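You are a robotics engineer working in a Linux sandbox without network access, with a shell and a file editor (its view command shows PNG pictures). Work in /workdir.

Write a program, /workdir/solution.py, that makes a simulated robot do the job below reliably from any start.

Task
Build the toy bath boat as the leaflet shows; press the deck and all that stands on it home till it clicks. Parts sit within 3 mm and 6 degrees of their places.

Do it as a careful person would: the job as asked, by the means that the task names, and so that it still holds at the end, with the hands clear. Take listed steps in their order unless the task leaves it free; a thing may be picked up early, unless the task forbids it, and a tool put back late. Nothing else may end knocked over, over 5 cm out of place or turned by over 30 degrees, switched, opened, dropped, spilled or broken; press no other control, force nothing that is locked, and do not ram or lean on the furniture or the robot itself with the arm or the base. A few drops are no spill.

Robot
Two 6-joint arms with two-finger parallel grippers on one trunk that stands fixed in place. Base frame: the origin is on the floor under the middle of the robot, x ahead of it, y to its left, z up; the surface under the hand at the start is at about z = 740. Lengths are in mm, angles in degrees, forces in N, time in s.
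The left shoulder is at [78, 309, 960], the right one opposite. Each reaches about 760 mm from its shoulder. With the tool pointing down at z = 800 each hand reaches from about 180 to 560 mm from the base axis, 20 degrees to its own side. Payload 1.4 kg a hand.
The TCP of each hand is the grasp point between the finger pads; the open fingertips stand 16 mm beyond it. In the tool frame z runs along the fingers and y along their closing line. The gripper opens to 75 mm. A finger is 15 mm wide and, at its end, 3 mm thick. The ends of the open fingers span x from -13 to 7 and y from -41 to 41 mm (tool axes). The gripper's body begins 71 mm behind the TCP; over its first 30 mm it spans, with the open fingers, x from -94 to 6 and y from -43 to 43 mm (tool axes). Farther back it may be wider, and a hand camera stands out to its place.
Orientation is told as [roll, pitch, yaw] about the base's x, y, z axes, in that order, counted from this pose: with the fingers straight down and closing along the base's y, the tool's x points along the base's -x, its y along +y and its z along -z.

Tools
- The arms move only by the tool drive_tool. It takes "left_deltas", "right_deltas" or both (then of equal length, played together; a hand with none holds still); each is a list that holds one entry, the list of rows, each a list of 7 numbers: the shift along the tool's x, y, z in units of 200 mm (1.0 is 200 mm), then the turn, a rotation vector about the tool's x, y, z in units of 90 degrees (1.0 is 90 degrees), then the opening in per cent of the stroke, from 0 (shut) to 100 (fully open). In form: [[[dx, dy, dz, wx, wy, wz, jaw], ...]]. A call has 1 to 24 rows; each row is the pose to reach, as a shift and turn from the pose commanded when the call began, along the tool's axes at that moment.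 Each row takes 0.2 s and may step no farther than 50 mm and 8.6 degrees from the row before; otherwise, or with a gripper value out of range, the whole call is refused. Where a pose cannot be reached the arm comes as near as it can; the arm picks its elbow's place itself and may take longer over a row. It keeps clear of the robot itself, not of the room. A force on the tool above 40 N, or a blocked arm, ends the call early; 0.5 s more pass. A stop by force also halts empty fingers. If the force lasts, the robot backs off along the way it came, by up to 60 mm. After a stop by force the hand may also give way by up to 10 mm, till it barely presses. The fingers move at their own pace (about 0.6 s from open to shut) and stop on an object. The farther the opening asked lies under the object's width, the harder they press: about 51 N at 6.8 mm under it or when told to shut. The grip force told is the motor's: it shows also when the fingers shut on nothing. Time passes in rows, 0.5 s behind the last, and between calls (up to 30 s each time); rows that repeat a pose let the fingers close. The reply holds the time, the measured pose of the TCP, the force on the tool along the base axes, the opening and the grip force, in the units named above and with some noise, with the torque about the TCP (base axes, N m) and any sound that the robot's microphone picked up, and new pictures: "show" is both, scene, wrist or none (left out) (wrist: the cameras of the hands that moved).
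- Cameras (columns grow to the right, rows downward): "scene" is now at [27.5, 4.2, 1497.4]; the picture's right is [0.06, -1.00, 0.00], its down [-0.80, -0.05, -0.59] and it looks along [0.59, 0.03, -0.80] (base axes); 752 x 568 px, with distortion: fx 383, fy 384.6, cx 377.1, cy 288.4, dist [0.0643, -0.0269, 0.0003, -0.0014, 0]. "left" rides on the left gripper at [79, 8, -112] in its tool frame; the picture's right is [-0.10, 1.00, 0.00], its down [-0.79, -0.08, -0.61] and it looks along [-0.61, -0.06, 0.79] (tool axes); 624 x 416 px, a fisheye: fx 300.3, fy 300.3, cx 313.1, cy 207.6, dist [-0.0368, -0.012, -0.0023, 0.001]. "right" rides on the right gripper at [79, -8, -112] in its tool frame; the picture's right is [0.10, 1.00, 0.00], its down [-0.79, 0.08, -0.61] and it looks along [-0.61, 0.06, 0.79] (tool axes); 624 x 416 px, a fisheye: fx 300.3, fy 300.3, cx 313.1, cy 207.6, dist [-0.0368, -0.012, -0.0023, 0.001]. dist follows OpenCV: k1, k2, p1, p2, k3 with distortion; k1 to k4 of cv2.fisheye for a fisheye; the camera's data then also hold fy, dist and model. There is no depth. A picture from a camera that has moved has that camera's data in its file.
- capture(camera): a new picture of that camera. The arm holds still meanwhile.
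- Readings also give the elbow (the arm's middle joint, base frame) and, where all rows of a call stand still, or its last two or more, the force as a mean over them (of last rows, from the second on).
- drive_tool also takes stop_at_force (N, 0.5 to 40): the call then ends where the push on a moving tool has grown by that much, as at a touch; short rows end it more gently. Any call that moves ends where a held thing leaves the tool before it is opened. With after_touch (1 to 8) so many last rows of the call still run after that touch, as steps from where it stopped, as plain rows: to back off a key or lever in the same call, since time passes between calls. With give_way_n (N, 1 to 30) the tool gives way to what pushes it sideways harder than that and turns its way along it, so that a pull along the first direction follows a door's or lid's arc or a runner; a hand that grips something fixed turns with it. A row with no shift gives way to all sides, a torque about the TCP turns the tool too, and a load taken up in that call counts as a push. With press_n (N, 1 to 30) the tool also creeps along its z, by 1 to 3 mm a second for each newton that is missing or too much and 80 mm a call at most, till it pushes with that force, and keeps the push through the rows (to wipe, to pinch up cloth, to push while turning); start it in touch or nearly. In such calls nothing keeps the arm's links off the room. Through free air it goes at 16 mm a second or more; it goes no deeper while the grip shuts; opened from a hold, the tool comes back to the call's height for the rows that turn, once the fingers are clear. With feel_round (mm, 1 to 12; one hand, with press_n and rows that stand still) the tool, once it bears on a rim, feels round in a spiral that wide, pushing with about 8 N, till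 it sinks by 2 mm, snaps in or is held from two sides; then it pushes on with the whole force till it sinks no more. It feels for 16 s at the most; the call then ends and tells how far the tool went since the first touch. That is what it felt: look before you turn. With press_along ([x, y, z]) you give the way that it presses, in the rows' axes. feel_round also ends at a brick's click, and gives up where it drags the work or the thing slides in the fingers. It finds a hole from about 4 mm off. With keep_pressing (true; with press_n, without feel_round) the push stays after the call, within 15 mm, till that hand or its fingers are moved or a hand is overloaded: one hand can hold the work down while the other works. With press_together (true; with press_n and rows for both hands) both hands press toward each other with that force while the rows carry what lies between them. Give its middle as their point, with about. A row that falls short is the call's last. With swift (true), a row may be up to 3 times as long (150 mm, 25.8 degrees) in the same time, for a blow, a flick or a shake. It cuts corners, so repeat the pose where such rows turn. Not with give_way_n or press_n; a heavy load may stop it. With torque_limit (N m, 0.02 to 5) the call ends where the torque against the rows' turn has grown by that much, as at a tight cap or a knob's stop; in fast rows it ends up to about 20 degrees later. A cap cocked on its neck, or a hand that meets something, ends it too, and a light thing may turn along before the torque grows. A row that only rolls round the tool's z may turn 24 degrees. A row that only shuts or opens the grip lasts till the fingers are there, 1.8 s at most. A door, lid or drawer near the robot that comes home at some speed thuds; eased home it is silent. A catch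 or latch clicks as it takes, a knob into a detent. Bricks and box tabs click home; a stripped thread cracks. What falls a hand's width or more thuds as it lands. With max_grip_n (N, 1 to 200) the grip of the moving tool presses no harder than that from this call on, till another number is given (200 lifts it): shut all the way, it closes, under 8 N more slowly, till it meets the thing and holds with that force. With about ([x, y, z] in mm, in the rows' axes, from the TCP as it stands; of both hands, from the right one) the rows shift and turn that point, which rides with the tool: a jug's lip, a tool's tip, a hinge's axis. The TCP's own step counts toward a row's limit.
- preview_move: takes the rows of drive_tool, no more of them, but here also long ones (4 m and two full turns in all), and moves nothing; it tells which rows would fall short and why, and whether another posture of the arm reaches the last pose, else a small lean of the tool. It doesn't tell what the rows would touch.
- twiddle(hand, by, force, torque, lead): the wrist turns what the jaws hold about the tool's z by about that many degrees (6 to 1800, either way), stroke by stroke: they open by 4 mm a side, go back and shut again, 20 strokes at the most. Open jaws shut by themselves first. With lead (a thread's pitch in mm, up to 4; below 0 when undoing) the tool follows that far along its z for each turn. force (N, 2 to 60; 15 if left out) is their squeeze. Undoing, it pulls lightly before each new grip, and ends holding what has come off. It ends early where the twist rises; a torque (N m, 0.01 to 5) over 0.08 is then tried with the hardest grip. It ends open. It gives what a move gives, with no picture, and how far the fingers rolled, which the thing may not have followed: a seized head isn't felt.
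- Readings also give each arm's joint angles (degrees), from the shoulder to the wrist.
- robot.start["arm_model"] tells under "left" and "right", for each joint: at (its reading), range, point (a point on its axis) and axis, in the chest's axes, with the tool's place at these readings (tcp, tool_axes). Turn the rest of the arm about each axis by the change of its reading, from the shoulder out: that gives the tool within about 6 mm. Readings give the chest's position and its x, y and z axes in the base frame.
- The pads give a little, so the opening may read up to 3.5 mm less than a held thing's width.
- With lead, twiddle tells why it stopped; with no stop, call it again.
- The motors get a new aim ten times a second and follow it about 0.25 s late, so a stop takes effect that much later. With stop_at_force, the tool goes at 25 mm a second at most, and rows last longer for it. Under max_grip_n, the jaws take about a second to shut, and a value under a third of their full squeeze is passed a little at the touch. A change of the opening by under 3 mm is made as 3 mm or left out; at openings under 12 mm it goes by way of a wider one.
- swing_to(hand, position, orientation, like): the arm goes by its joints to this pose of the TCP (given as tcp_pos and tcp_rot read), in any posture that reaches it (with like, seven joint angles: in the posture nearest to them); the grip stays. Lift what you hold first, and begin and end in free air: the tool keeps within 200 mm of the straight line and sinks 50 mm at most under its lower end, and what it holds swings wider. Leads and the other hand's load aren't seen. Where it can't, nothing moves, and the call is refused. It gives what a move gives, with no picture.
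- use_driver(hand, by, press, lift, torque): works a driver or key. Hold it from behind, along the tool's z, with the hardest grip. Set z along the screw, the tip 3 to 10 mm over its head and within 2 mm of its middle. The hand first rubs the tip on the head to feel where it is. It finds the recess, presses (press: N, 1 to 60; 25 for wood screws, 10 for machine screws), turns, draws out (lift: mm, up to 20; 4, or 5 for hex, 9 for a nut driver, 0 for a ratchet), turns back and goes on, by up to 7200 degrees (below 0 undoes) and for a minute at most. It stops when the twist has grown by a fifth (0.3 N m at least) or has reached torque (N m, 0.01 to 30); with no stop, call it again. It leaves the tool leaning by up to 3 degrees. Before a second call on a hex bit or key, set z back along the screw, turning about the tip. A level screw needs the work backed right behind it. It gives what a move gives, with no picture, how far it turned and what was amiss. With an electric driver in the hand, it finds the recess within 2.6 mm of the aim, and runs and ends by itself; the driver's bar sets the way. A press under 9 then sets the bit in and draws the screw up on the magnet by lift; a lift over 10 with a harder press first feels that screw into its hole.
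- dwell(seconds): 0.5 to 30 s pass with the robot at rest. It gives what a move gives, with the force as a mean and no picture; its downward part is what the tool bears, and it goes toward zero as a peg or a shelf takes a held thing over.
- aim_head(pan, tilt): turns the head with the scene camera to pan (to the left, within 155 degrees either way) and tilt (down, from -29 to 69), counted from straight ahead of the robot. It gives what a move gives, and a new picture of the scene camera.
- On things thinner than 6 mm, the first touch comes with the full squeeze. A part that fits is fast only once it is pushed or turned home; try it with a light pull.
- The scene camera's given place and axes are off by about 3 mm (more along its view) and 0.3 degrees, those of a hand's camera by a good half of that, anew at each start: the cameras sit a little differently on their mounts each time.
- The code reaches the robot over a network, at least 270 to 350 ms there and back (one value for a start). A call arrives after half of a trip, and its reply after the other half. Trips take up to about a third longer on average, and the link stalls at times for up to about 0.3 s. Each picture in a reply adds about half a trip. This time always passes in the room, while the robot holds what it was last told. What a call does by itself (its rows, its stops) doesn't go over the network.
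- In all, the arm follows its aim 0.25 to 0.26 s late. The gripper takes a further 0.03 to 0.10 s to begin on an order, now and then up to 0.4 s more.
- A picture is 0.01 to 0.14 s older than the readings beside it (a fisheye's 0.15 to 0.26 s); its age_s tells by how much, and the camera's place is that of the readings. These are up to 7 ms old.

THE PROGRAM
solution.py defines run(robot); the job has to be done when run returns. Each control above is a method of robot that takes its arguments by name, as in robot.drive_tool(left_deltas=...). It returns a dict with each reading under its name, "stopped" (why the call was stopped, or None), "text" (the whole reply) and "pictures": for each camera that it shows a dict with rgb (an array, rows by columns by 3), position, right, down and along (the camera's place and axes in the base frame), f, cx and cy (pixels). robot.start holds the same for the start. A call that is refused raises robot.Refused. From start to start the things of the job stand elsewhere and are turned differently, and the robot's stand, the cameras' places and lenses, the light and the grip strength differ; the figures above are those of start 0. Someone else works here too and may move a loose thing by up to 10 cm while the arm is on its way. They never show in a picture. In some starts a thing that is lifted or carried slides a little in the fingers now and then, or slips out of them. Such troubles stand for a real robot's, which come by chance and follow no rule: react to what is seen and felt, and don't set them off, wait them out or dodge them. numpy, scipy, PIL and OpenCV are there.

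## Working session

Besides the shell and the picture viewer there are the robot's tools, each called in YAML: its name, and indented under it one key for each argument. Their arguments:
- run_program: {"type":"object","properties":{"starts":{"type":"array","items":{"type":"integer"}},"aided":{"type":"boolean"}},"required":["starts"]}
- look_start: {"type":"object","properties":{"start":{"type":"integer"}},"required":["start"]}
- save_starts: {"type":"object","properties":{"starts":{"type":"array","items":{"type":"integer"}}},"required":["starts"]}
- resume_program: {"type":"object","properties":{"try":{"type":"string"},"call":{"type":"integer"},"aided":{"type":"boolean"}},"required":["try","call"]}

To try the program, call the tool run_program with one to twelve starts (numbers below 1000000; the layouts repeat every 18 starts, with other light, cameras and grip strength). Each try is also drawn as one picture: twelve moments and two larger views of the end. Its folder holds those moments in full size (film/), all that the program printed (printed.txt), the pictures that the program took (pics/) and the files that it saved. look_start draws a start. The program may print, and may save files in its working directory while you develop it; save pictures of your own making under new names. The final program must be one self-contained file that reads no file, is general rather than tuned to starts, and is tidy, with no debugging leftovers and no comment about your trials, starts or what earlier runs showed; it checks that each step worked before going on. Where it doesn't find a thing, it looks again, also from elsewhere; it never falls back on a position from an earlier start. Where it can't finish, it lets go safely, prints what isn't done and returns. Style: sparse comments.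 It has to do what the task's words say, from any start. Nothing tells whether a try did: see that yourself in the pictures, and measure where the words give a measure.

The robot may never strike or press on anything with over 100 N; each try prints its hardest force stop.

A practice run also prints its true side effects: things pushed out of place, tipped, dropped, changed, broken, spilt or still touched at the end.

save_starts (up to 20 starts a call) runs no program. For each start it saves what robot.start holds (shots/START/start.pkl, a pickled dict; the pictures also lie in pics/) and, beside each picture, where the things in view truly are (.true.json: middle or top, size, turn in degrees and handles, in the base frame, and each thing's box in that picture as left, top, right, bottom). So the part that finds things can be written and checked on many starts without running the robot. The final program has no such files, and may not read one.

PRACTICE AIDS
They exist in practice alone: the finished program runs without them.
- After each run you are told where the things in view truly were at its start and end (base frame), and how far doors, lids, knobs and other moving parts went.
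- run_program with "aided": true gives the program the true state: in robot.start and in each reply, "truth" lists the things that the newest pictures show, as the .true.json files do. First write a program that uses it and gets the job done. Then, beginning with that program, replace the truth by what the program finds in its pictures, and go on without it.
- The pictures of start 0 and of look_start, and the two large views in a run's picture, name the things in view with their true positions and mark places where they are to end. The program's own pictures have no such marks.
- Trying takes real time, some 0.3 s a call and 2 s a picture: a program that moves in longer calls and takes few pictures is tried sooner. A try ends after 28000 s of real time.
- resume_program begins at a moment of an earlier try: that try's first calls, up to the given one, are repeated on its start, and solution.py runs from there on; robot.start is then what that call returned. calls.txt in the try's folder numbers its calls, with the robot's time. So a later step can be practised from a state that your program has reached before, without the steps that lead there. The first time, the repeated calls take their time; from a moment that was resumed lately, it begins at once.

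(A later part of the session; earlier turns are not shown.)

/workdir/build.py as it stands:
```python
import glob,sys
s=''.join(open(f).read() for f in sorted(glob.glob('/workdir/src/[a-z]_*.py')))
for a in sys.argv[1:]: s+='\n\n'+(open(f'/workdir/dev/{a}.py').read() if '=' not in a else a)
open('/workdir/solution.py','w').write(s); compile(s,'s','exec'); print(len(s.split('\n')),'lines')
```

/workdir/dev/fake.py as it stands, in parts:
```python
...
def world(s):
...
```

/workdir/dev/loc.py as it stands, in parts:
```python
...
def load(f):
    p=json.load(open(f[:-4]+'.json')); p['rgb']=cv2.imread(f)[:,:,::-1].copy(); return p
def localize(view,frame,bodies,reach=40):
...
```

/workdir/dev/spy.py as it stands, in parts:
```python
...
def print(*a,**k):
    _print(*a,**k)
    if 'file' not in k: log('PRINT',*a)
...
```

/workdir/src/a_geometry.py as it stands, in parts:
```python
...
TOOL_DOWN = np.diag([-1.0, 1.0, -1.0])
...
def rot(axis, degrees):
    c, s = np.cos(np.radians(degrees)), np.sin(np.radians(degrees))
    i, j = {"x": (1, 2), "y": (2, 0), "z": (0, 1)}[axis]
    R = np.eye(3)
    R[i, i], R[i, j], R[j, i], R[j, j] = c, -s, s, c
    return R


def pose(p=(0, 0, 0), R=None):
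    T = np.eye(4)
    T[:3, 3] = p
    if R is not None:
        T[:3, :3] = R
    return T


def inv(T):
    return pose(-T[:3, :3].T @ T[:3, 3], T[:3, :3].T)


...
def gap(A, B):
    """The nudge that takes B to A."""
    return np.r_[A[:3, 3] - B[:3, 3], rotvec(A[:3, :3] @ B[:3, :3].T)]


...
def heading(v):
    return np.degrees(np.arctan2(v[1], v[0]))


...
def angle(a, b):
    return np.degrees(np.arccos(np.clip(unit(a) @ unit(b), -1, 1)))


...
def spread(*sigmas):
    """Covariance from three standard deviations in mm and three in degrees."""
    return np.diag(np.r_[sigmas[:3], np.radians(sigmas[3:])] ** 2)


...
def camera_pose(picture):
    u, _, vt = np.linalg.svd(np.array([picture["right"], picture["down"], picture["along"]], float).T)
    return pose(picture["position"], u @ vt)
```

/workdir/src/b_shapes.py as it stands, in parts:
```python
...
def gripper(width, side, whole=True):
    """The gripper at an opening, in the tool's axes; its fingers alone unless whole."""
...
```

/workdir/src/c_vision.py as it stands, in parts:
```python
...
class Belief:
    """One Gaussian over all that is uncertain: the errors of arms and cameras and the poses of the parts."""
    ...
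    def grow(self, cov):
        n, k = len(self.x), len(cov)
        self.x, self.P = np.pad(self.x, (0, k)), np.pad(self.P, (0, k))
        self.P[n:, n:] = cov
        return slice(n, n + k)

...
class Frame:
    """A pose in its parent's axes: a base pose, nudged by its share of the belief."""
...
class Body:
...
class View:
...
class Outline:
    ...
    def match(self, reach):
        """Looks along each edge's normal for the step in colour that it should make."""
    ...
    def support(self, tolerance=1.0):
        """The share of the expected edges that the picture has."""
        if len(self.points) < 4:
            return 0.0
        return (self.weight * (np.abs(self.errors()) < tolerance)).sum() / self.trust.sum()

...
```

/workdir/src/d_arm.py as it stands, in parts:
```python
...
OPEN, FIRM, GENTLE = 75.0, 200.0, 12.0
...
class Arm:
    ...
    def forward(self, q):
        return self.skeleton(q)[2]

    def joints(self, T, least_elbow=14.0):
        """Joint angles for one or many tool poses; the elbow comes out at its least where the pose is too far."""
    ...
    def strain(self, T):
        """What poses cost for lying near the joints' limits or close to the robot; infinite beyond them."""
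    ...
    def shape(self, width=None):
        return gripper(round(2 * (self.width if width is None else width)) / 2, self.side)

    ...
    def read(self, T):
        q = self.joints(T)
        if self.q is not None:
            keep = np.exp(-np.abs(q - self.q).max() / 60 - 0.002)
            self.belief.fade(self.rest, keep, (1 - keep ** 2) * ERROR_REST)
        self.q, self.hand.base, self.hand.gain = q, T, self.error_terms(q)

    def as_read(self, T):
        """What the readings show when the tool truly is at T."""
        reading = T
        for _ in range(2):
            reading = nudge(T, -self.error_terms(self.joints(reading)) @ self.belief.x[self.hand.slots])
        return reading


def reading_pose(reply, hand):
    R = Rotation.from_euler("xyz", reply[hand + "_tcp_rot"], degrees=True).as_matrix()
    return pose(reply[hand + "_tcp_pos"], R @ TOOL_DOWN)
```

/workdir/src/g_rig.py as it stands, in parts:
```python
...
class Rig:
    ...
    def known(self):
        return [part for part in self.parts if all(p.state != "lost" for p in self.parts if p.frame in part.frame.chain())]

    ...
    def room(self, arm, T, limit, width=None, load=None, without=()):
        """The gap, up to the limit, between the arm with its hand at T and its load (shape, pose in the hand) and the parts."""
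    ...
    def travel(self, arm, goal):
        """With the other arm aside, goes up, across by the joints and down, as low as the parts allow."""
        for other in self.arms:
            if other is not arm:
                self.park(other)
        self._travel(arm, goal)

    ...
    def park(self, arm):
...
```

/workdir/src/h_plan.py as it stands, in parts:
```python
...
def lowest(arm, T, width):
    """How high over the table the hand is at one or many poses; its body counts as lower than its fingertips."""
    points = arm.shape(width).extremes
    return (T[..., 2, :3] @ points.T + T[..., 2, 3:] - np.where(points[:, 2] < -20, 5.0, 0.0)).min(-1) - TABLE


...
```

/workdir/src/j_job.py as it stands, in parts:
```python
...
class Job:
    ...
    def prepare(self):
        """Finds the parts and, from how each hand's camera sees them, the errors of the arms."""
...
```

resume_program:
  try: "012_start11"
  call: 71
  aided: true

```text
start 11: the program ran to its end; ended at 207 s after 37 calls; force stops 0; side effects: none; picture: runs/013_start11/film.png
truly, at the start (base frame, mm): red boat hull middle [463.0, 33.0, 760.0], turned -93.0 degrees; steel ballast block middle [360.0, 85.0, 749.0], turned 120.0 degrees; green paddle axle middle [673.0, 21.0, 765.0], turned -130.0 degrees; orange life ring middle [334.0, 306.0, 744.0], turned 9.0 degrees; orange life ring middle [556.0, 299.0, 744.0], turned 119.0 degrees; beige boat deck middle [554.0, 82.0, 757.0], turned -86.0 degrees; black bollard middle [411.0, 237.0, 748.0], turned -168.0 degrees; black bollard middle [310.0, 93.0, 748.0], turned 116.0 degrees; white cabin middle [309.0, -63.0, 758.0], turned -46.0 degrees; blue wheelhouse middle [465.0, 217.0, 753.0], turned 149.0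 degrees; red roof middle [410.0, -138.0, 749.0], turned 161.0 degrees; green beacon middle [367.0, -316.0, 749.0], turned -77.0 degrees; white mast middle [604.0, -132.0, 795.0], turned -70.0 degrees; blue pennant middle [509.0, -227.0, 744.0], turned 30.0 degrees; yellow smokestack middle [335.0, -266.0, 749.0], turned 109.0 degrees; yellow smokestack middle [466.0, -148.0, 749.0], turned 112.0 degrees
truly, at the end (base frame, mm): red boat hull middle [463.0, 33.0, 760.0], turned -93.0 degrees; steel ballast block middle [381.0, 134.0, 749.0], turned 122.0 degrees; green paddle axle middle [673.0, 21.0, 765.0], turned -130.0 degrees; orange life ring middle [334.0, 306.0, 744.0], turned 9.0 degrees; orange life ring middle [556.0, 299.0, 744.0], turned 119.0 degrees; beige boat deck middle [554.0, 82.0, 757.0], turned -86.0 degrees; black bollard middle [411.0, 237.0, 748.0], turned -168.0 degrees; black bollard middle [310.0, 93.0, 748.0], turned 116.0 degrees; white cabin middle [270.0, -157.0, 758.0], turned 120.0 degrees; blue wheelhouse middle [465.0, 217.0, 753.0], turned 149.0 degrees; red roof middle [410.0, -138.0, 749.0], turned 161.0 degrees; green beacon middle [367.0, -316.0, 749.0], turned -77.0 degrees; white mast middle [604.0, -132.0, 795.0], turned -70.0 degrees; blue pennant middle [509.0, -227.0, 744.0], turned 30.0 degrees; yellow smokestack middle [335.0, -266.0, 749.0], turned 109.0 degrees; yellow smokestack middle [466.0, -148.0, 749.0], turned 112.0 degrees
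.9]
[11.9  9.1  0. ] 197.4 [468.1, 20.3, 788.3] [6.5, -14.1, 86.4] [37.0, 77.2, 0.0, 23.2, 75.3, 75.1, -49.7] [7.7, 6.5, -2.0] [-0.05, 0.06, -0.02] [281.9, -133.1, 1017.9]
[ -0.  -0. -17.] 200.4 [477.2, 26.8, 795.2] [3.5, -16.4, 87.2] [37.0, 72.8, 0.0, 30.5, 68.8, 75.1, -49.7] [-10.5, -7.9, 0.6] [0.02, -0.04, 0.0] [277.1, -136.0, 1038.1]
time_s: 202.0
left_tcp_pos: [202.6, 517.3, 980.5]
left_tcp_rot: [1.8, -0.8, 56.8]
left_ft_force: [0.9, 0.5, 0.4]
left_moment: [0.01, -0.01, -0.01]
left_grip_width: 74.9
left_grip_force: 0.0
left_joint angles: [-55.7, 6.1, 0.0, 97.9, 75.2, 91.8, 1.1]
left_elbow: [87.0, 340.1, 1222.0]
right_tcp_pos: [471.2, 22.9, 810.4]
right_tcp_rot: [5.4, -14.9, 86.7]
right_ft_force: [-0.9, -0.6, -0.1]
right_moment: [-0.01, -0.04, 0.02]
right_grip_width: 70.0
right_grip_force: 0.1
right_joint angles: [37.0, 77.8, 0.0, 16.9, 79.6, 75.1, -49.6]
right_elbow: [282.1, -133.1, 1016.0]
right hand out of reach, approached as far as the arm can: row 1 (row 1: the arm can't take that pose from this posture; short by 10.0 mm and 0.0 degrees)
right joints allow a turn about the tool's z of: [0.0, -60.0]
chest position: [-0.0, -0.0, 960.2]
chest axes: [[1.0, 0.0, 0.0], [0.0, 1.0, 0.0], [0.0, 0.0, 1.0]]
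head pan, tilt: [0.0, 55.9]
[ 0.  0. 40.] 203.3 [473.1, 24.5, 810.0] [5.0, -15.3, 86.8] [37.0, 78.5, 0.0, 15.7, 79.7, 75.1, -49.6] [1.1, 2.5, -2.5] [-0.05, 0.03, 0.0] [282.0, -132.2, 1013.1]
time_s: 204.9
left_tcp_pos: [202.6, 517.2, 980.5]
left_tcp_rot: [1.8, -0.8, 56.8]
left_ft_force: [0.9, 1.8, 0.4]
left_moment: [-0.01, -0.02, -0.01]
left_grip_width: 74.9
left_grip_force: 0.0
left_joint angles: [-55.7, 6.1, 0.0, 97.9, 75.2, 91.8, 1.1]
left_elbow: [87.0, 340.1, 1222.0]
right_tcp_pos: [468.4, 22.1, 817.4]
right_tcp_rot: [5.6, -14.8, 86.8]
right_ft_force: [2.6, 1.6, -4.7]
right_moment: [-0.03, 0.07, 0.05]
right_grip_width: 70.0
right_grip_force: 0.0
right_joint angles: [37.1, 77.4, 0.0, 16.2, 81.1, 75.1, -49.6]
right_elbow: [281.0, -131.8, 1018.0]
right hand out of reach, approached as far as the arm can: row 1 (row 1: the arm can't take that pose from this posture; short by 30.0 mm and 0.0 degrees)
right joints allow a turn about the tool's z of: [0.0, -60.0]
chest position: [0.1, -0.0, 960.2]
chest axes: [[1.0, 0.0, -0.0001], [0.0, 1.0, 0.0], [0.0001, 0.0, 1.0]]
head pan, tilt: [0.0, 55.9]
[ 0.  0. 40.] 206.2 [471.6, 22.9, 821.7] [4.9, -15.3, 86.8] [37.0, 76.9, 0.0, 16.2, 80.7, 75.1, -49.7] [2.0, 1.0, -1.3] [-0.06, 0.02, -0.01] [281.0, -133.0, 1020.1]
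```

```bash
cd /workdir/dev; grep "^\[\|^a \|^b " ../runs/013_start11/printed.txt; cat > t20.py <<'E'
from loc import *
import pickle
job=world(11); arm=job.rig.arms[1]
bodies=[Body(p.shape,Frame(p.T)) for p in job.rig.known if p.kind not in ['cabin','ballast','pennant','board']]
mount=inv(arm.hand.base)@camera_pose(job.rig.robot.start['pictures']['right'])
for tag,r,c in pickle.load(open('/workdir/runs/013_start11/out.pkl','rb')):
    p=c['pictures']['right']; b=Belief(); T=camera_pose(p)@inv(mount); H=Frame(T,None,b,b.grow(spread(15,15,15,5,5,5)))
    v=View(p,Frame(mount,H),[Body(gripper(70,arm.side),H)]); ol=localize(v,H,bodies)
    q=np.delete(r['right_joint angles'],2)
    solution._print(tag,len(ol),q,'ik',arm.joints(T),'true ik',arm.joints(H.T),'gap',gap(H.T,T)*[1,1,1,57.3,57.3,57.3],'fk-read',gap(arm.forward(q),reading_pose(r,'right'))[:3])
E
python t20.py
```

```text
a 172.3 [478.7, 28.2, 812.6] [2.9, -16.9, 87.3] [37.0, 72.5, 0.0, 27.1, 71.7, 75.2, -49.6] [3.1, 2.0, 1.4] [-0.01, -0.07, -0.04] [276.9, -135.9, 1038.9]
b 174.2 [478.6, 28.1, 812.4] [3.0, -16.9, 87.3] [37.0, 72.6, 0.0, 27.1, 71.7, 75.2, -49.6] [2.3, 2.4, 0.0] [0.01, -0.04, -0.02] [276.9, -135.9, 1038.9]
[-11.9  -9.1  -0. ] 177.1 [462.2, 15.4, 810.5] [3.8, -16.2, 87.1] [36.9, 63.2, 0.0, 45.8, 63.3, 75.1, -49.7] [-9.3, -6.9, -1.4] [-0.02, -0.04, 0.02] [263.8, -146.0, 1079.0]
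[-11.9  -9.1  -0. ] 180.0 [447.9, 4.3, 798.3] [4.8, -15.4, 86.8] [36.9, 59.5, 0.0, 55.8, 58.4, 75.1, -49.8] [-5.0, -3.0, -1.2] [0.05, -0.05, -0.03] [257.8, -150.9, 1093.9]
[-11.9  -9.1  -0. ] 182.9 [438.9, -2.9, 802.0] [4.4, -15.7, 87.0] [36.9, 55.2, 0.0, 63.2, 54.8, 75.1, -49.8] [-0.1, 0.8, 0.0] [0.03, -0.01, 0.0] [249.0, -158.0, 1111.0]
[-23.9 -18.2  -0. ] 185.8 [415.7, -20.5, 802.4] [4.4, -15.8, 87.1] [36.9, 47.9, 0.0, 76.7, 48.5, 75.1, -49.9] [2.6, 1.0, -0.7] [-0.02, -0.01, 0.01] [232.9, -170.2, 1136.9]
[23.9 18.2  0. ] 188.7 [440.4, -1.3, 810.8] [3.6, -16.3, 87.2] [36.9, 54.1, 0.0, 63.2, 54.9, 75.1, -49.8] [-0.4, -0.8, 0.8] [-0.01, -0.01, -0.01] [247.0, -158.9, 1114.9]
[11.9  9.1  0. ] 191.6 [452.0, 7.3, 808.7] [3.9, -16.2, 87.1] [36.9, 58.9, 0.0, 54.7, 59.0, 75.1, -49.8] [0.3, 0.0, 0.5] [-0.02, -0.04, -0.03] [257.0, -152.2, 1096.9]
[11.9  9.1  0. ] 194.5 [464.0, 16.5, 805.7] [4.3, -15.8, 87.0] [37.0, 65.4, 0.0, 42.6, 64.9, 75.1, -49.7] [5.6, 4.1, 1.7] [-0.08, 0.09, 0.01] [268.1, -144.0, 1069.9]
[11.9  9.1  0. ] 197.4 [468.1, 20.3, 788.3] [6.5, -14.1, 86.4] [37.0, 77.2, 0.0, 23.2, 75.3, 75.1, -49.7] [7.7, 6.5, -2.0] [-0.05, 0.06, -0.02] [281.9, -133.1, 1017.9]
[ -0.  -0. -17.] 200.4 [477.2, 26.8, 795.2] [3.5, -16.4, 87.2] [37.0, 72.8, 0.0, 30.5, 68.8, 75.1, -49.7] [-10.5, -7.9, 0.6] [0.02, -0.04, 0.0] [277.1, -136.0, 1038.1]
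[ 0.  0. 40.] 203.3 [473.1, 24.5, 810.0] [5.0, -15.3, 86.8] [37.0, 78.5, 0.0, 15.7, 79.7, 75.1, -49.6] [1.1, 2.5, -2.5] [-0.05, 0.03, 0.0] [282.0, -132.2, 1013.1]
[ 0.  0. 40.] 206.2 [471.6, 22.9, 821.7] [4.9, -15.3, 86.8] [37.0, 76.9, 0.0, 16.2, 80.7, 75.1, -49.7] [2.0, 1.0, -1.3] [-0.06, 0.02, -0.01] [281.0, -133.0, 1020.1]Traceback (most recent call last):
  File "/workdir/dev/t20.py", line 3, in <module>
    job=world(11); arm=job.rig.arms[1]
  File "/workdir/dev/fake.py", line 8, in world
    job=Job(Spy(r)); T={}
            ^^^
NameError: name 'Spy' is not defined
```

```bash
cd /workdir; python build.py spy; cd dev; python t20.py
```

```text
1990 lines
a 6 [ 37.   72.5  27.1  71.7  75.2 -49.6] ik [ 37.   72.3  27.6  71.6  75.1 -49.7] true ik [ 38.4  53.9  63.7  46.9  75.4 -46.8] gap [-22.5   0.2   0.2   4.   -4.7  -1.4] fk-read [0.1 0.  0.2]
b 6 [ 37.   72.6  27.1  71.7  75.2 -49.6] ik [ 37.   72.2  27.7  71.5  75.1 -49.7] true ik [ 38.5  53.9  63.8  46.9  75.5 -46.8] gap [-22.5   0.3   0.2   3.9  -4.7  -1.4] fk-read [-0.  -0.1 -0.5]
[-11.9  -9.1  -0. ] 5 [ 36.9  63.2  45.8  63.3  75.1 -49.7] ik [ 36.9  63.1  46.2  63.3  75.1 -49.8] true ik [ 38.5  52.8  70.6  47.2  75.4 -46.7] gap [-33.7  -8.6 -20.1   0.9  -0.9  -1.4] fk-read [ 0.4 -0.2  0.5]
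[-11.9  -9.1  -0. ] 7 [ 36.9  59.5  55.8  58.4  75.1 -49.8] ik [ 36.9  59.4  56.   58.4  75.1 -49.8] true ik [ 38.3  51.5  70.8  44.9  75.2 -47. ] gap [-9.5  9.3  2.7  3.9 -4.5 -1.3] fk-read [ 0.2 -0.   0.2]
[-11.9  -9.1  -0. ] 7 [ 36.9  55.2  63.2  54.8  75.1 -49.8] ik [ 36.9  55.1  63.4  54.8  75.1 -49.9] true ik [ 38.3  48.3  75.7  42.7  75.2 -47. ] gap [-8.1 10.   3.3  3.9 -4.5 -1.3] fk-read [-0.1  0.2 -0.1]
[-23.9 -18.2  -0. ] 6 [ 36.9  47.9  76.7  48.5  75.1 -49.9] ik [ 36.9  47.8  76.9  48.6  75.1 -50. ] true ik [ 38.3  42.1  86.4  38.2  75.2 -47. ] gap [-7.1 10.4  4.5  3.8 -4.3 -1.4] fk-read [ 0.2  0.5 -0.1]
[23.9 18.2  0. ] 7 [ 36.9  54.1  63.2  54.9  75.1 -49.8] ik [ 36.9  54.   63.4  55.   75.  -49.9] true ik [ 38.3  47.1  75.8  42.7  75.2 -47. ] gap [-8.  10.1  3.5  4.  -4.5 -1.3] fk-read [ 0.4  0.1 -0. ]
[11.9  9.1  0. ] 7 [ 36.9  58.9  54.7  59.   75.1 -49.8] ik [ 36.9  58.8  54.8  59.   75.1 -49.8] true ik [ 38.3  50.8  69.5  45.6  75.2 -47. ] gap [-9.2  9.8  3.2  3.9 -4.5 -1.3] fk-read [-0.1 -0.2 -0.4]
[11.9  9.1  0. ] 7 [ 37.   65.4  42.6  64.9  75.1 -49.7] ik [ 37.   65.3  42.9  64.9  75.1 -49.8] true ik [ 38.3  55.1  62.3  49.1  75.1 -47.1] gap [-10.7   8.3   2.2   3.9  -4.4  -1.2] fk-read [-0.2  0.7  0.6]
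[11.9  9.1  0. ] 0 [ 37.   77.2  23.2  75.3  75.1 -49.7] ik [ 37.   76.2  23.8  74.5  75.1 -49.7] true ik [ 36.8  80.7  14.   75.   74.2 -40.8] gap [17.1 20.2  5.1  3.  -0.7 -8.5] fk-read [0.3 0.4 0.2]
[ -0.  -0. -17.] 6 [ 37.   72.8  30.5  68.8  75.1 -49.7] ik [ 37.   72.6  31.   68.7  75.1 -49.8] true ik [ 38.5  55.2  65.1  45.   75.4 -46.9] gap [-22.8  -0.3   0.5   3.9  -4.7  -1.3] fk-read [-0.4  0.2 -0. ]
[ 0.  0. 40.] 7 [ 37.   78.5  15.7  79.7  75.1 -49.6] ik [ 37.   77.   18.7  78.3  75.1 -49.7] true ik [ 38.2  57.6  57.1  53.1  75.  -47.2] gap [-16.9   2.7   0.1   3.7  -4.1  -1.2] fk-read [-0.1 -0.3 -0.4]
[ 0.  0. 40.] 6 [ 37.   76.9  16.2  80.7  75.1 -49.7] ik [ 37.   75.8  18.5  79.6  75.1 -49.8] true ik [ 38.5  53.9  61.6  51.7  75.4 -46.8] gap [-22.7  -0.4  -1.5   3.7  -4.5  -1.4] fk-read [-0.1  0.1 -0.2]
```

```bash
cd /workdir
cat > dev/exp4.py <<'E'
def run(robot):
    robot=Spy(robot); job=Job(robot); rig=job.rig; job.prepare(); rng=np.random.default_rng(1); out=[]
    P0={p.kind+str(i):p.T for i,p in enumerate(rig.known)}
    for arm in rig.arms:
        n=0
        while n<30:
            p=rig.known[rng.integers(len(rig.known))].middle+np.r_[rng.normal(0,40,2),0]
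            R=rot('z',heading(p-arm.foot))@rot('y',-rng.uniform(-15,60))@rot('x',rng.normal(0,8))@TOOL_DOWN@rot('z',rng.uniform(-80,80))
            T=pose(p-R[:,2]*rng.uniform(50,150),R); q=arm.joints(T)
            if not(np.isfinite(arm.strain(T)) and lowest(arm,T,OPEN)>45 and rig.room(arm,T,35,OPEN)>34 and arm.joints(arm.as_read(T))[2]>(30 if n%3==0 else 45)) or (n%3==0 and q[2]>65): continue
            c=T@arm.mount.T
            if sum(angle(x.middle-c[:3,3],c[:3,2])<38 for x in rig.known)<5: continue
            n+=1
            try: rig.travel(arm,T)
            except Setback as e: print(e); rig.park(arm); continue
            for k in range(2):
                if k: r=robot.dwell(seconds=2.5)
                pic=robot.capture(camera=arm.name)['pictures'][arm.name]
                out.append(dict(hand=arm.name,k=k,aim=arm.aim,pic=pic,t=robot.t,read=camera_pose(pic)@inv(arm.mount.base),mount=arm.mount.T,est=None))
                arm.read(out[-1]['read']); out[-1]['est']=arm.hand.T
            view=View(pic,arm.mount,[Body(a.shape(),a.hand) for a in rig.arms])
            if arm.q[2]>60: rig.match(view)
    pickle.dump((out,[(p.kind,p.T) for p in rig.known]),open('out.pkl','wb'))
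E
python build.py spy exp4
```

```text
2015 lines
```

run_program:
  starts: [11,10,8,6,13,17]
  aided: true

```text
start 11: the program ran to its end; ended at 584 s after 264 calls; force stops 0; side effects: none; picture: runs/014_start11/film.png
truly, at the start (base frame, mm): red boat hull middle [463.0, 33.0, 760.0], turned -93.0 degrees; steel ballast block middle [360.0, 85.0, 749.0], turned 120.0 degrees; green paddle axle middle [673.0, 21.0, 765.0], turned -130.0 degrees; orange life ring middle [334.0, 306.0, 744.0], turned 9.0 degrees; orange life ring middle [556.0, 299.0, 744.0], turned 119.0 degrees; beige boat deck middle [554.0, 82.0, 757.0], turned -86.0 degrees; black bollard middle [411.0, 237.0, 748.0], turned -168.0 degrees; black bollard middle [310.0, 93.0, 748.0], turned 116.0 degrees; white cabin middle [309.0, -63.0, 758.0], turned -46.0 degrees; blue wheelhouse middle [465.0, 217.0, 753.0], turned 149.0 degrees; red roof middle [410.0, -138.0, 749.0], turned 161.0 degrees; green beacon middle [367.0, -316.0, 749.0], turned -77.0 degrees; white mast middle [604.0, -132.0, 795.0], turned -70.0 degrees; blue pennant middle [509.0, -227.0, 744.0], turned 30.0 degrees; yellow smokestack middle [335.0, -266.0, 749.0], turned 109.0 degrees; yellow smokestack middle [466.0, -148.0, 749.0], turned 112.0 degrees
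truly, at the end (base frame, mm): red boat hull middle [463.0, 33.0, 760.0], turned -93.0 degrees; steel ballast block middle [360.0, 85.0, 749.0], turned 120.0 degrees; green paddle axle middle [673.0, 21.0, 765.0], turned -130.0 degrees; orange life ring middle [334.0, 306.0, 744.0], turned 9.0 degrees; orange life ring middle [556.0, 299.0, 744.0], turned 119.0 degrees; beige boat deck middle [554.0, 82.0, 757.0], turned -86.0 degrees; black bollard middle [411.0, 237.0, 748.0], turned -168.0 degrees; black bollard middle [310.0, 93.0, 748.0], turned 116.0 degrees; white cabin middle [309.0, -63.0, 758.0], turned -46.0 degrees; blue wheelhouse middle [465.0, 217.0, 753.0], turned 149.0 degrees; red roof middle [410.0, -138.0, 749.0], turned 161.0 degrees; green beacon middle [367.0, -316.0, 749.0], turned -77.0 degrees; white mast middle [604.0, -132.0, 795.0], turned -70.0 degrees; yellow smokestack middle [335.0, -266.0, 749.0], turned 109.0 degrees; yellow smokestack middle [466.0, -148.0, 749.0], turned 112.0 degrees; peg board middle [618.0, -169.0, 750.0], turned -70.0 degrees

start 10: the program ran to its end; ended at 586 s after 263 calls; force stops 0; side effects: none; picture: runs/014_start10/film.png
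truly, at the start (base frame, mm): red boat hull middle [299.0, -169.0, 760.0], turned 133.0 degrees; steel ballast block middle [289.0, 103.0, 749.0], turned 87.0 degrees; green paddle axle middle [627.0, 194.0, 765.0], turned 102.0 degrees; orange life ring middle [448.0, 169.0, 744.0], turned 176.0 degrees; orange life ring middle [481.0, 75.0, 744.0], turned 150.0 degrees; beige boat deck middle [560.0, -74.0, 757.0], turned -31.0 degrees; black bollard middle [564.0, 65.0, 748.0], turned 135.0 degrees; black bollard middle [328.0, 174.0, 748.0], turned -80.0 degrees; white cabin middle [264.0, -480.0, 758.0], turned 162.0 degrees; blue wheelhouse middle [515.0, -219.0, 753.0], turned -176.0 degrees; red roof middle [335.0, -405.0, 749.0], turned 124.0 degrees; green beacon middle [368.0, -292.0, 749.0], turned -82.0 degrees; white mast middle [417.0, -367.0, 795.0], turned -58.0 degrees; blue pennant middle [555.0, -298.0, 744.0], turned -7.0 degrees; yellow smokestack middle [494.0, -279.0, 749.0], turned -94.0 degrees; yellow smokestack middle [443.0, -239.0, 749.0], turned 54.0 degrees
truly, at the end (base frame, mm): red boat hull middle [235.0, -88.0, 760.0], turned 128.0 degrees; steel ballast block middle [289.0, 103.0, 749.0], turned 87.0 degrees; green paddle axle middle [627.0, 194.0, 765.0], turned 102.0 degrees; orange life ring middle [448.0, 169.0, 744.0], turned 176.0 degrees; orange life ring middle [481.0, 75.0, 744.0], turned 150.0 degrees; beige boat deck middle [560.0, -74.0, 757.0], turned -31.0 degrees; black bollard middle [564.0, 65.0, 748.0], turned 135.0 degrees; black bollard middle [328.0, 174.0, 748.0], turned -80.0 degrees; white cabin middle [264.0, -480.0, 758.0], turned 162.0 degrees; blue wheelhouse middle [515.0, -219.0, 753.0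], turned -176.0 degrees; red roof middle [335.0, -405.0, 749.0], turned 124.0 degrees; green beacon middle [313.0, -267.0, 749.0], turned -112.0 degrees; white mast middle [309.0, -198.0, 795.0], turned -49.0 degrees; blue pennant middle [555.0, -298.0, 744.0], turned -7.0 degrees; yellow smokestack middle [494.0, -279.0, 749.0], turned -94.0 degrees; yellow smokestack middle [443.0, -239.0, 749.0], turned 54.0 degrees

start 8: the program ran to its end; ended at 608 s after 264 calls; force stops 0; side effects: none; picture: runs/014_start8/film.png
truly, at the start (base frame, mm): red boat hull middle [500.0, 33.0, 760.0], turned -84.0 degrees; steel ballast block middle [410.0, 165.0, 749.0], turned 172.0 degrees; green paddle axle middle [658.0, 335.0, 765.0], turned 50.0 degrees; orange life ring middle [435.0, 266.0, 744.0], turned -90.0 degrees; orange life ring middle [360.0, 347.0, 744.0], turned -139.0 degrees; beige boat deck middle [597.0, 132.0, 757.0], turned -91.0 degrees; black bollard middle [560.0, 398.0, 748.0], turned -120.0 degrees; black bollard middle [477.0, 324.0, 748.0], turned -108.0 degrees; white cabin middle [376.0, 13.0, 758.0], turned 159.0 degrees; blue wheelhouse middle [444.0, -163.0, 753.0], turned 89.0 degrees; red roof middle [419.0, -93.0, 749.0], turned -16.0 degrees; green beacon middle [660.0, 55.0, 749.0], turned -35.0 degrees; white mast middle [657.0, -84.0, 795.0], turned -123.0 degrees; blue pennant middle [288.0, -213.0, 744.0], turned 6.0 degrees; yellow smokestack middle [471.0, -263.0, 749.0], turned 126.0 degrees; yellow smokestack middle [493.0, -349.0, 749.0], turned 148.0 degrees
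truly, at the end (base frame, mm): red boat hull middle [500.0, 33.0, 760.0], turned -84.0 degrees; steel ballast block middle [410.0, 165.0, 749.0], turned 172.0 degrees; green paddle axle middle [658.0, 335.0, 765.0], turned 50.0 degrees; orange life ring middle [435.0, 266.0, 744.0], turned -90.0 degrees; orange life ring middle [360.0, 347.0, 744.0], turned -139.0 degrees; beige boat deck middle [597.0, 132.0, 757.0], turned -91.0 degrees; black bollard middle [560.0, 398.0, 748.0], turned -120.0 degrees; black bollard middle [477.0, 324.0, 748.0], turned -108.0 degrees; white cabin middle [376.0, 13.0, 758.0], turned 159.0 degrees; blue wheelhouse middle [444.0, -163.0, 753.0], turned 89.0 degrees; red roof middle [419.0, -93.0, 749.0], turned -16.0 degrees; green beacon middle [660.0, 55.0, 749.0], turned -35.0 degrees; white mast middle [657.0, -84.0, 795.0], turned -123.0 degrees; yellow smokestack middle [493.0, -349.0, 749.0], turned 148.0 degrees; peg board middle [635.0, -118.0, 750.0], turned -123.0 degrees

start 6: the program ran to its end; ended at 593 s after 258 calls; force stops 0; side effects: none; picture: runs/014_start6/film.png
truly, at the start (base frame, mm): red boat hull middle [314.0, -145.0, 760.0], turned 87.0 degrees; steel ballast block middle [563.0, 158.0, 749.0], turned -163.0 degrees; green paddle axle middle [609.0, 321.0, 765.0], turned 77.0 degrees; orange life ring middle [458.0, 78.0, 744.0], turned -24.0 degrees; orange life ring middle [657.0, -8.0, 744.0], turned -71.0 degrees; beige boat deck middle [564.0, -57.0, 757.0], turned -104.0 degrees; black bollard middle [323.0, 321.0, 748.0], turned 122.0 degrees; black bollard middle [430.0, -29.0, 748.0], turned 21.0 degrees; white cabin middle [301.0, -375.0, 758.0],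 turned -93.0 degrees; blue wheelhouse middle [658.0, -133.0, 753.0], turned 73.0 degrees; red roof middle [381.0, -41.0, 749.0], turned 4.0 degrees; green beacon middle [275.0, -292.0, 749.0], turned 157.0 degrees; white mast middle [621.0, -234.0, 795.0], turned -81.0 degrees; blue pennant middle [499.0, -334.0, 744.0], turned 160.0 degrees; yellow smokestack middle [393.0, -271.0, 749.0], turned 45.0 degrees; yellow smokestack middle [628.0, -400.0, 749.0], turned 21.0 degrees
truly, at the end (base frame, mm): red boat hull middle [314.0, -145.0, 760.0], turned 87.0 degrees; steel ballast block middle [563.0, 158.0, 749.0], turned -163.0 degrees; green paddle axle middle [609.0, 321.0, 765.0], turned 77.0 degrees; orange life ring middle [458.0, 78.0, 744.0], turned -24.0 degrees; orange life ring middle [657.0, -8.0, 744.0], turned -71.0 degrees; beige boat deck middle [564.0, -57.0, 757.0], turned -104.0 degrees; black bollard middle [323.0, 321.0, 748.0], turned 122.0 degrees; black bollard middle [430.0, -29.0, 748.0], turned 21.0 degrees; white cabin middle [301.0, -375.0, 758.0], turned -93.0 degrees; red roof middle [381.0, -41.0, 749.0], turned 4.0 degrees; green beacon middle [275.0, -292.0, 749.0], turned 157.0 degrees; white mast middle [621.0, -234.0, 795.0], turned -81.0 degrees; blue pennant middle [499.0, -334.0, 744.0], turned 160.0 degrees; yellow smokestack middle [393.0, -271.0, 749.0], turned 45.0 degrees; yellow smokestack middle [628.0, -400.0, 749.0], turned 21.0 degrees; peg board middle [627.0, -274.0, 750.0], turned -81.0 degrees

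start 13: the program ran to its end; ended at 587 s after 261 calls; force stops 0; side effects: none; picture: runs/014_start13/film.png
truly, at the start (base frame, mm): red boat hull middle [425.0, -68.0, 760.0], turned -90.0 degrees; steel ballast block middle [416.0, 95.0, 749.0], turned 146.0 degrees; green paddle axle middle [505.0, 184.0, 765.0], turned -85.0 degrees; orange life ring middle [392.0, 255.0, 744.0], turned 131.0 degrees; orange life ring middle [293.0, -77.0, 744.0], turned 90.0 degrees; beige boat deck middle [500.0, -53.0, 757.0], turned -90.0 degrees; black bollard middle [341.0, 402.0, 748.0], turned -159.0 degrees; black bollard middle [318.0, 58.0, 748.0], turned 10.0 degrees; white cabin middle [278.0, -171.0, 758.0], turned -98.0 degrees; blue wheelhouse middle [383.0, -210.0, 753.0], turned 12.0 degrees; red roof middle [590.0, -452.0, 749.0], turned -86.0 degrees; green beacon middle [215.0, -129.0, 749.0], turned 130.0 degrees; white mast middle [498.0, -296.0, 795.0], turned -77.0 degrees; blue pennant middle [616.0, -80.0, 744.0], turned -51.0 degrees; yellow smokestack middle [586.0, 67.0, 749.0], turned -49.0 degrees; yellow smokestack middle [399.0, -317.0, 749.0], turned -147.0 degrees
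truly, at the end (base frame, mm): red boat hull middle [425.0, -68.0, 760.0], turned -90.0 degrees; steel ballast block middle [416.0, 95.0, 749.0], turned 146.0 degrees; green paddle axle middle [505.0, 184.0, 765.0], turned -85.0 degrees; orange life ring middle [392.0, 255.0, 744.0], turned 131.0 degrees; orange life ring middle [293.0, -77.0, 744.0], turned 90.0 degrees; beige boat deck middle [500.0, -53.0, 757.0], turned -90.0 degrees; black bollard middle [341.0, 402.0, 748.0], turned -159.0 degrees; black bollard middle [318.0, 58.0, 748.0], turned 10.0 degrees; white cabin middle [278.0, -171.0, 758.0], turned -98.0 degrees; blue wheelhouse middle [383.0, -210.0, 753.0], turned 12.0 degrees; red roof middle [590.0, -452.0, 749.0], turned -86.0 degrees; green beacon middle [215.0, -129.0, 749.0], turned 130.0 degrees; white mast middle [498.0, -296.0, 795.0], turned -77.0 degrees; blue pennant middle [616.0, -80.0, 744.0], turned -51.0 degrees; yellow smokestack middle [586.0, 67.0, 749.0], turned -49.0 degrees; yellow smokestack middle [399.0, -317.0, 749.0], turned -147.0 degrees

start 17: the program ran to its end; ended at 569 s after 259 calls; force stops 0; side effects: none; picture: runs/014_start17/film.png
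truly, at the start (base frame, mm): red boat hull middle [392.0, 263.0, 760.0], turned 36.0 degrees; steel ballast block middle [234.0, 662.0, 749.0], turned 60.0 degrees; green paddle axle middle [269.0, 506.0, 765.0], turned 161.0 degrees; orange life ring middle [641.0, 387.0, 744.0], turned 15.0 degrees; orange life ring middle [351.0, 612.0, 744.0], turned 144.0 degrees; beige boat deck middle [542.0, 290.0, 757.0], turned -93.0 degrees; black bollard middle [632.0, 432.0, 748.0], turned -166.0 degrees; black bollard middle [496.0, 544.0, 748.0], turned 27.0 degrees; white cabin middle [270.0, -125.0, 758.0], turned 164.0 degrees; blue wheelhouse middle [436.0, 15.0, 753.0], turned 66.0 degrees; red roof middle [371.0, 132.0, 749.0], turned -52.0 degrees; green beacon middle [681.0, -76.0, 749.0], turned -95.0 degrees; white mast middle [623.0, 90.0, 795.0], turned -112.0 degrees; blue pennant middle [607.0, 272.0, 744.0], turned 91.0 degrees; yellow smokestack middle [489.0, -107.0, 749.0], turned -85.0 degrees; yellow smokestack middle [252.0, 8.0, 749.0], turned -178.0 degrees
truly, at the end (base frame, mm): red boat hull middle [392.0, 263.0, 760.0], turned 36.0 degrees; steel ballast block middle [234.0, 662.0, 749.0], turned 60.0 degrees; green paddle axle middle [269.0, 506.0, 765.0], turned 161.0 degrees; orange life ring middle [641.0, 387.0, 744.0], turned 15.0 degrees; orange life ring middle [351.0, 612.0, 744.0], turned 144.0 degrees; beige boat deck middle [542.0, 290.0, 757.0], turned -93.0 degrees; black bollard middle [632.0, 432.0, 748.0], turned -166.0 degrees; black bollard middle [496.0, 544.0, 748.0], turned 27.0 degrees; white cabin middle [270.0, -125.0, 758.0], turned 164.0 degrees; blue wheelhouse middle [436.0, 15.0, 753.0], turned 66.0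 degrees; red roof middle [371.0, 132.0, 749.0], turned -52.0 degrees; green beacon middle [681.0, -76.0, 749.0], turned -95.0 degrees; white mast middle [623.0, 90.0, 795.0], turned -112.0 degrees; blue pennant middle [607.0, 272.0, 744.0], turned 91.0 degrees; yellow smokestack middle [489.0, -107.0, 749.0], turned -85.0 degrees; yellow smokestack middle [252.0, 8.0, 749.0], turned -178.0 degrees
```

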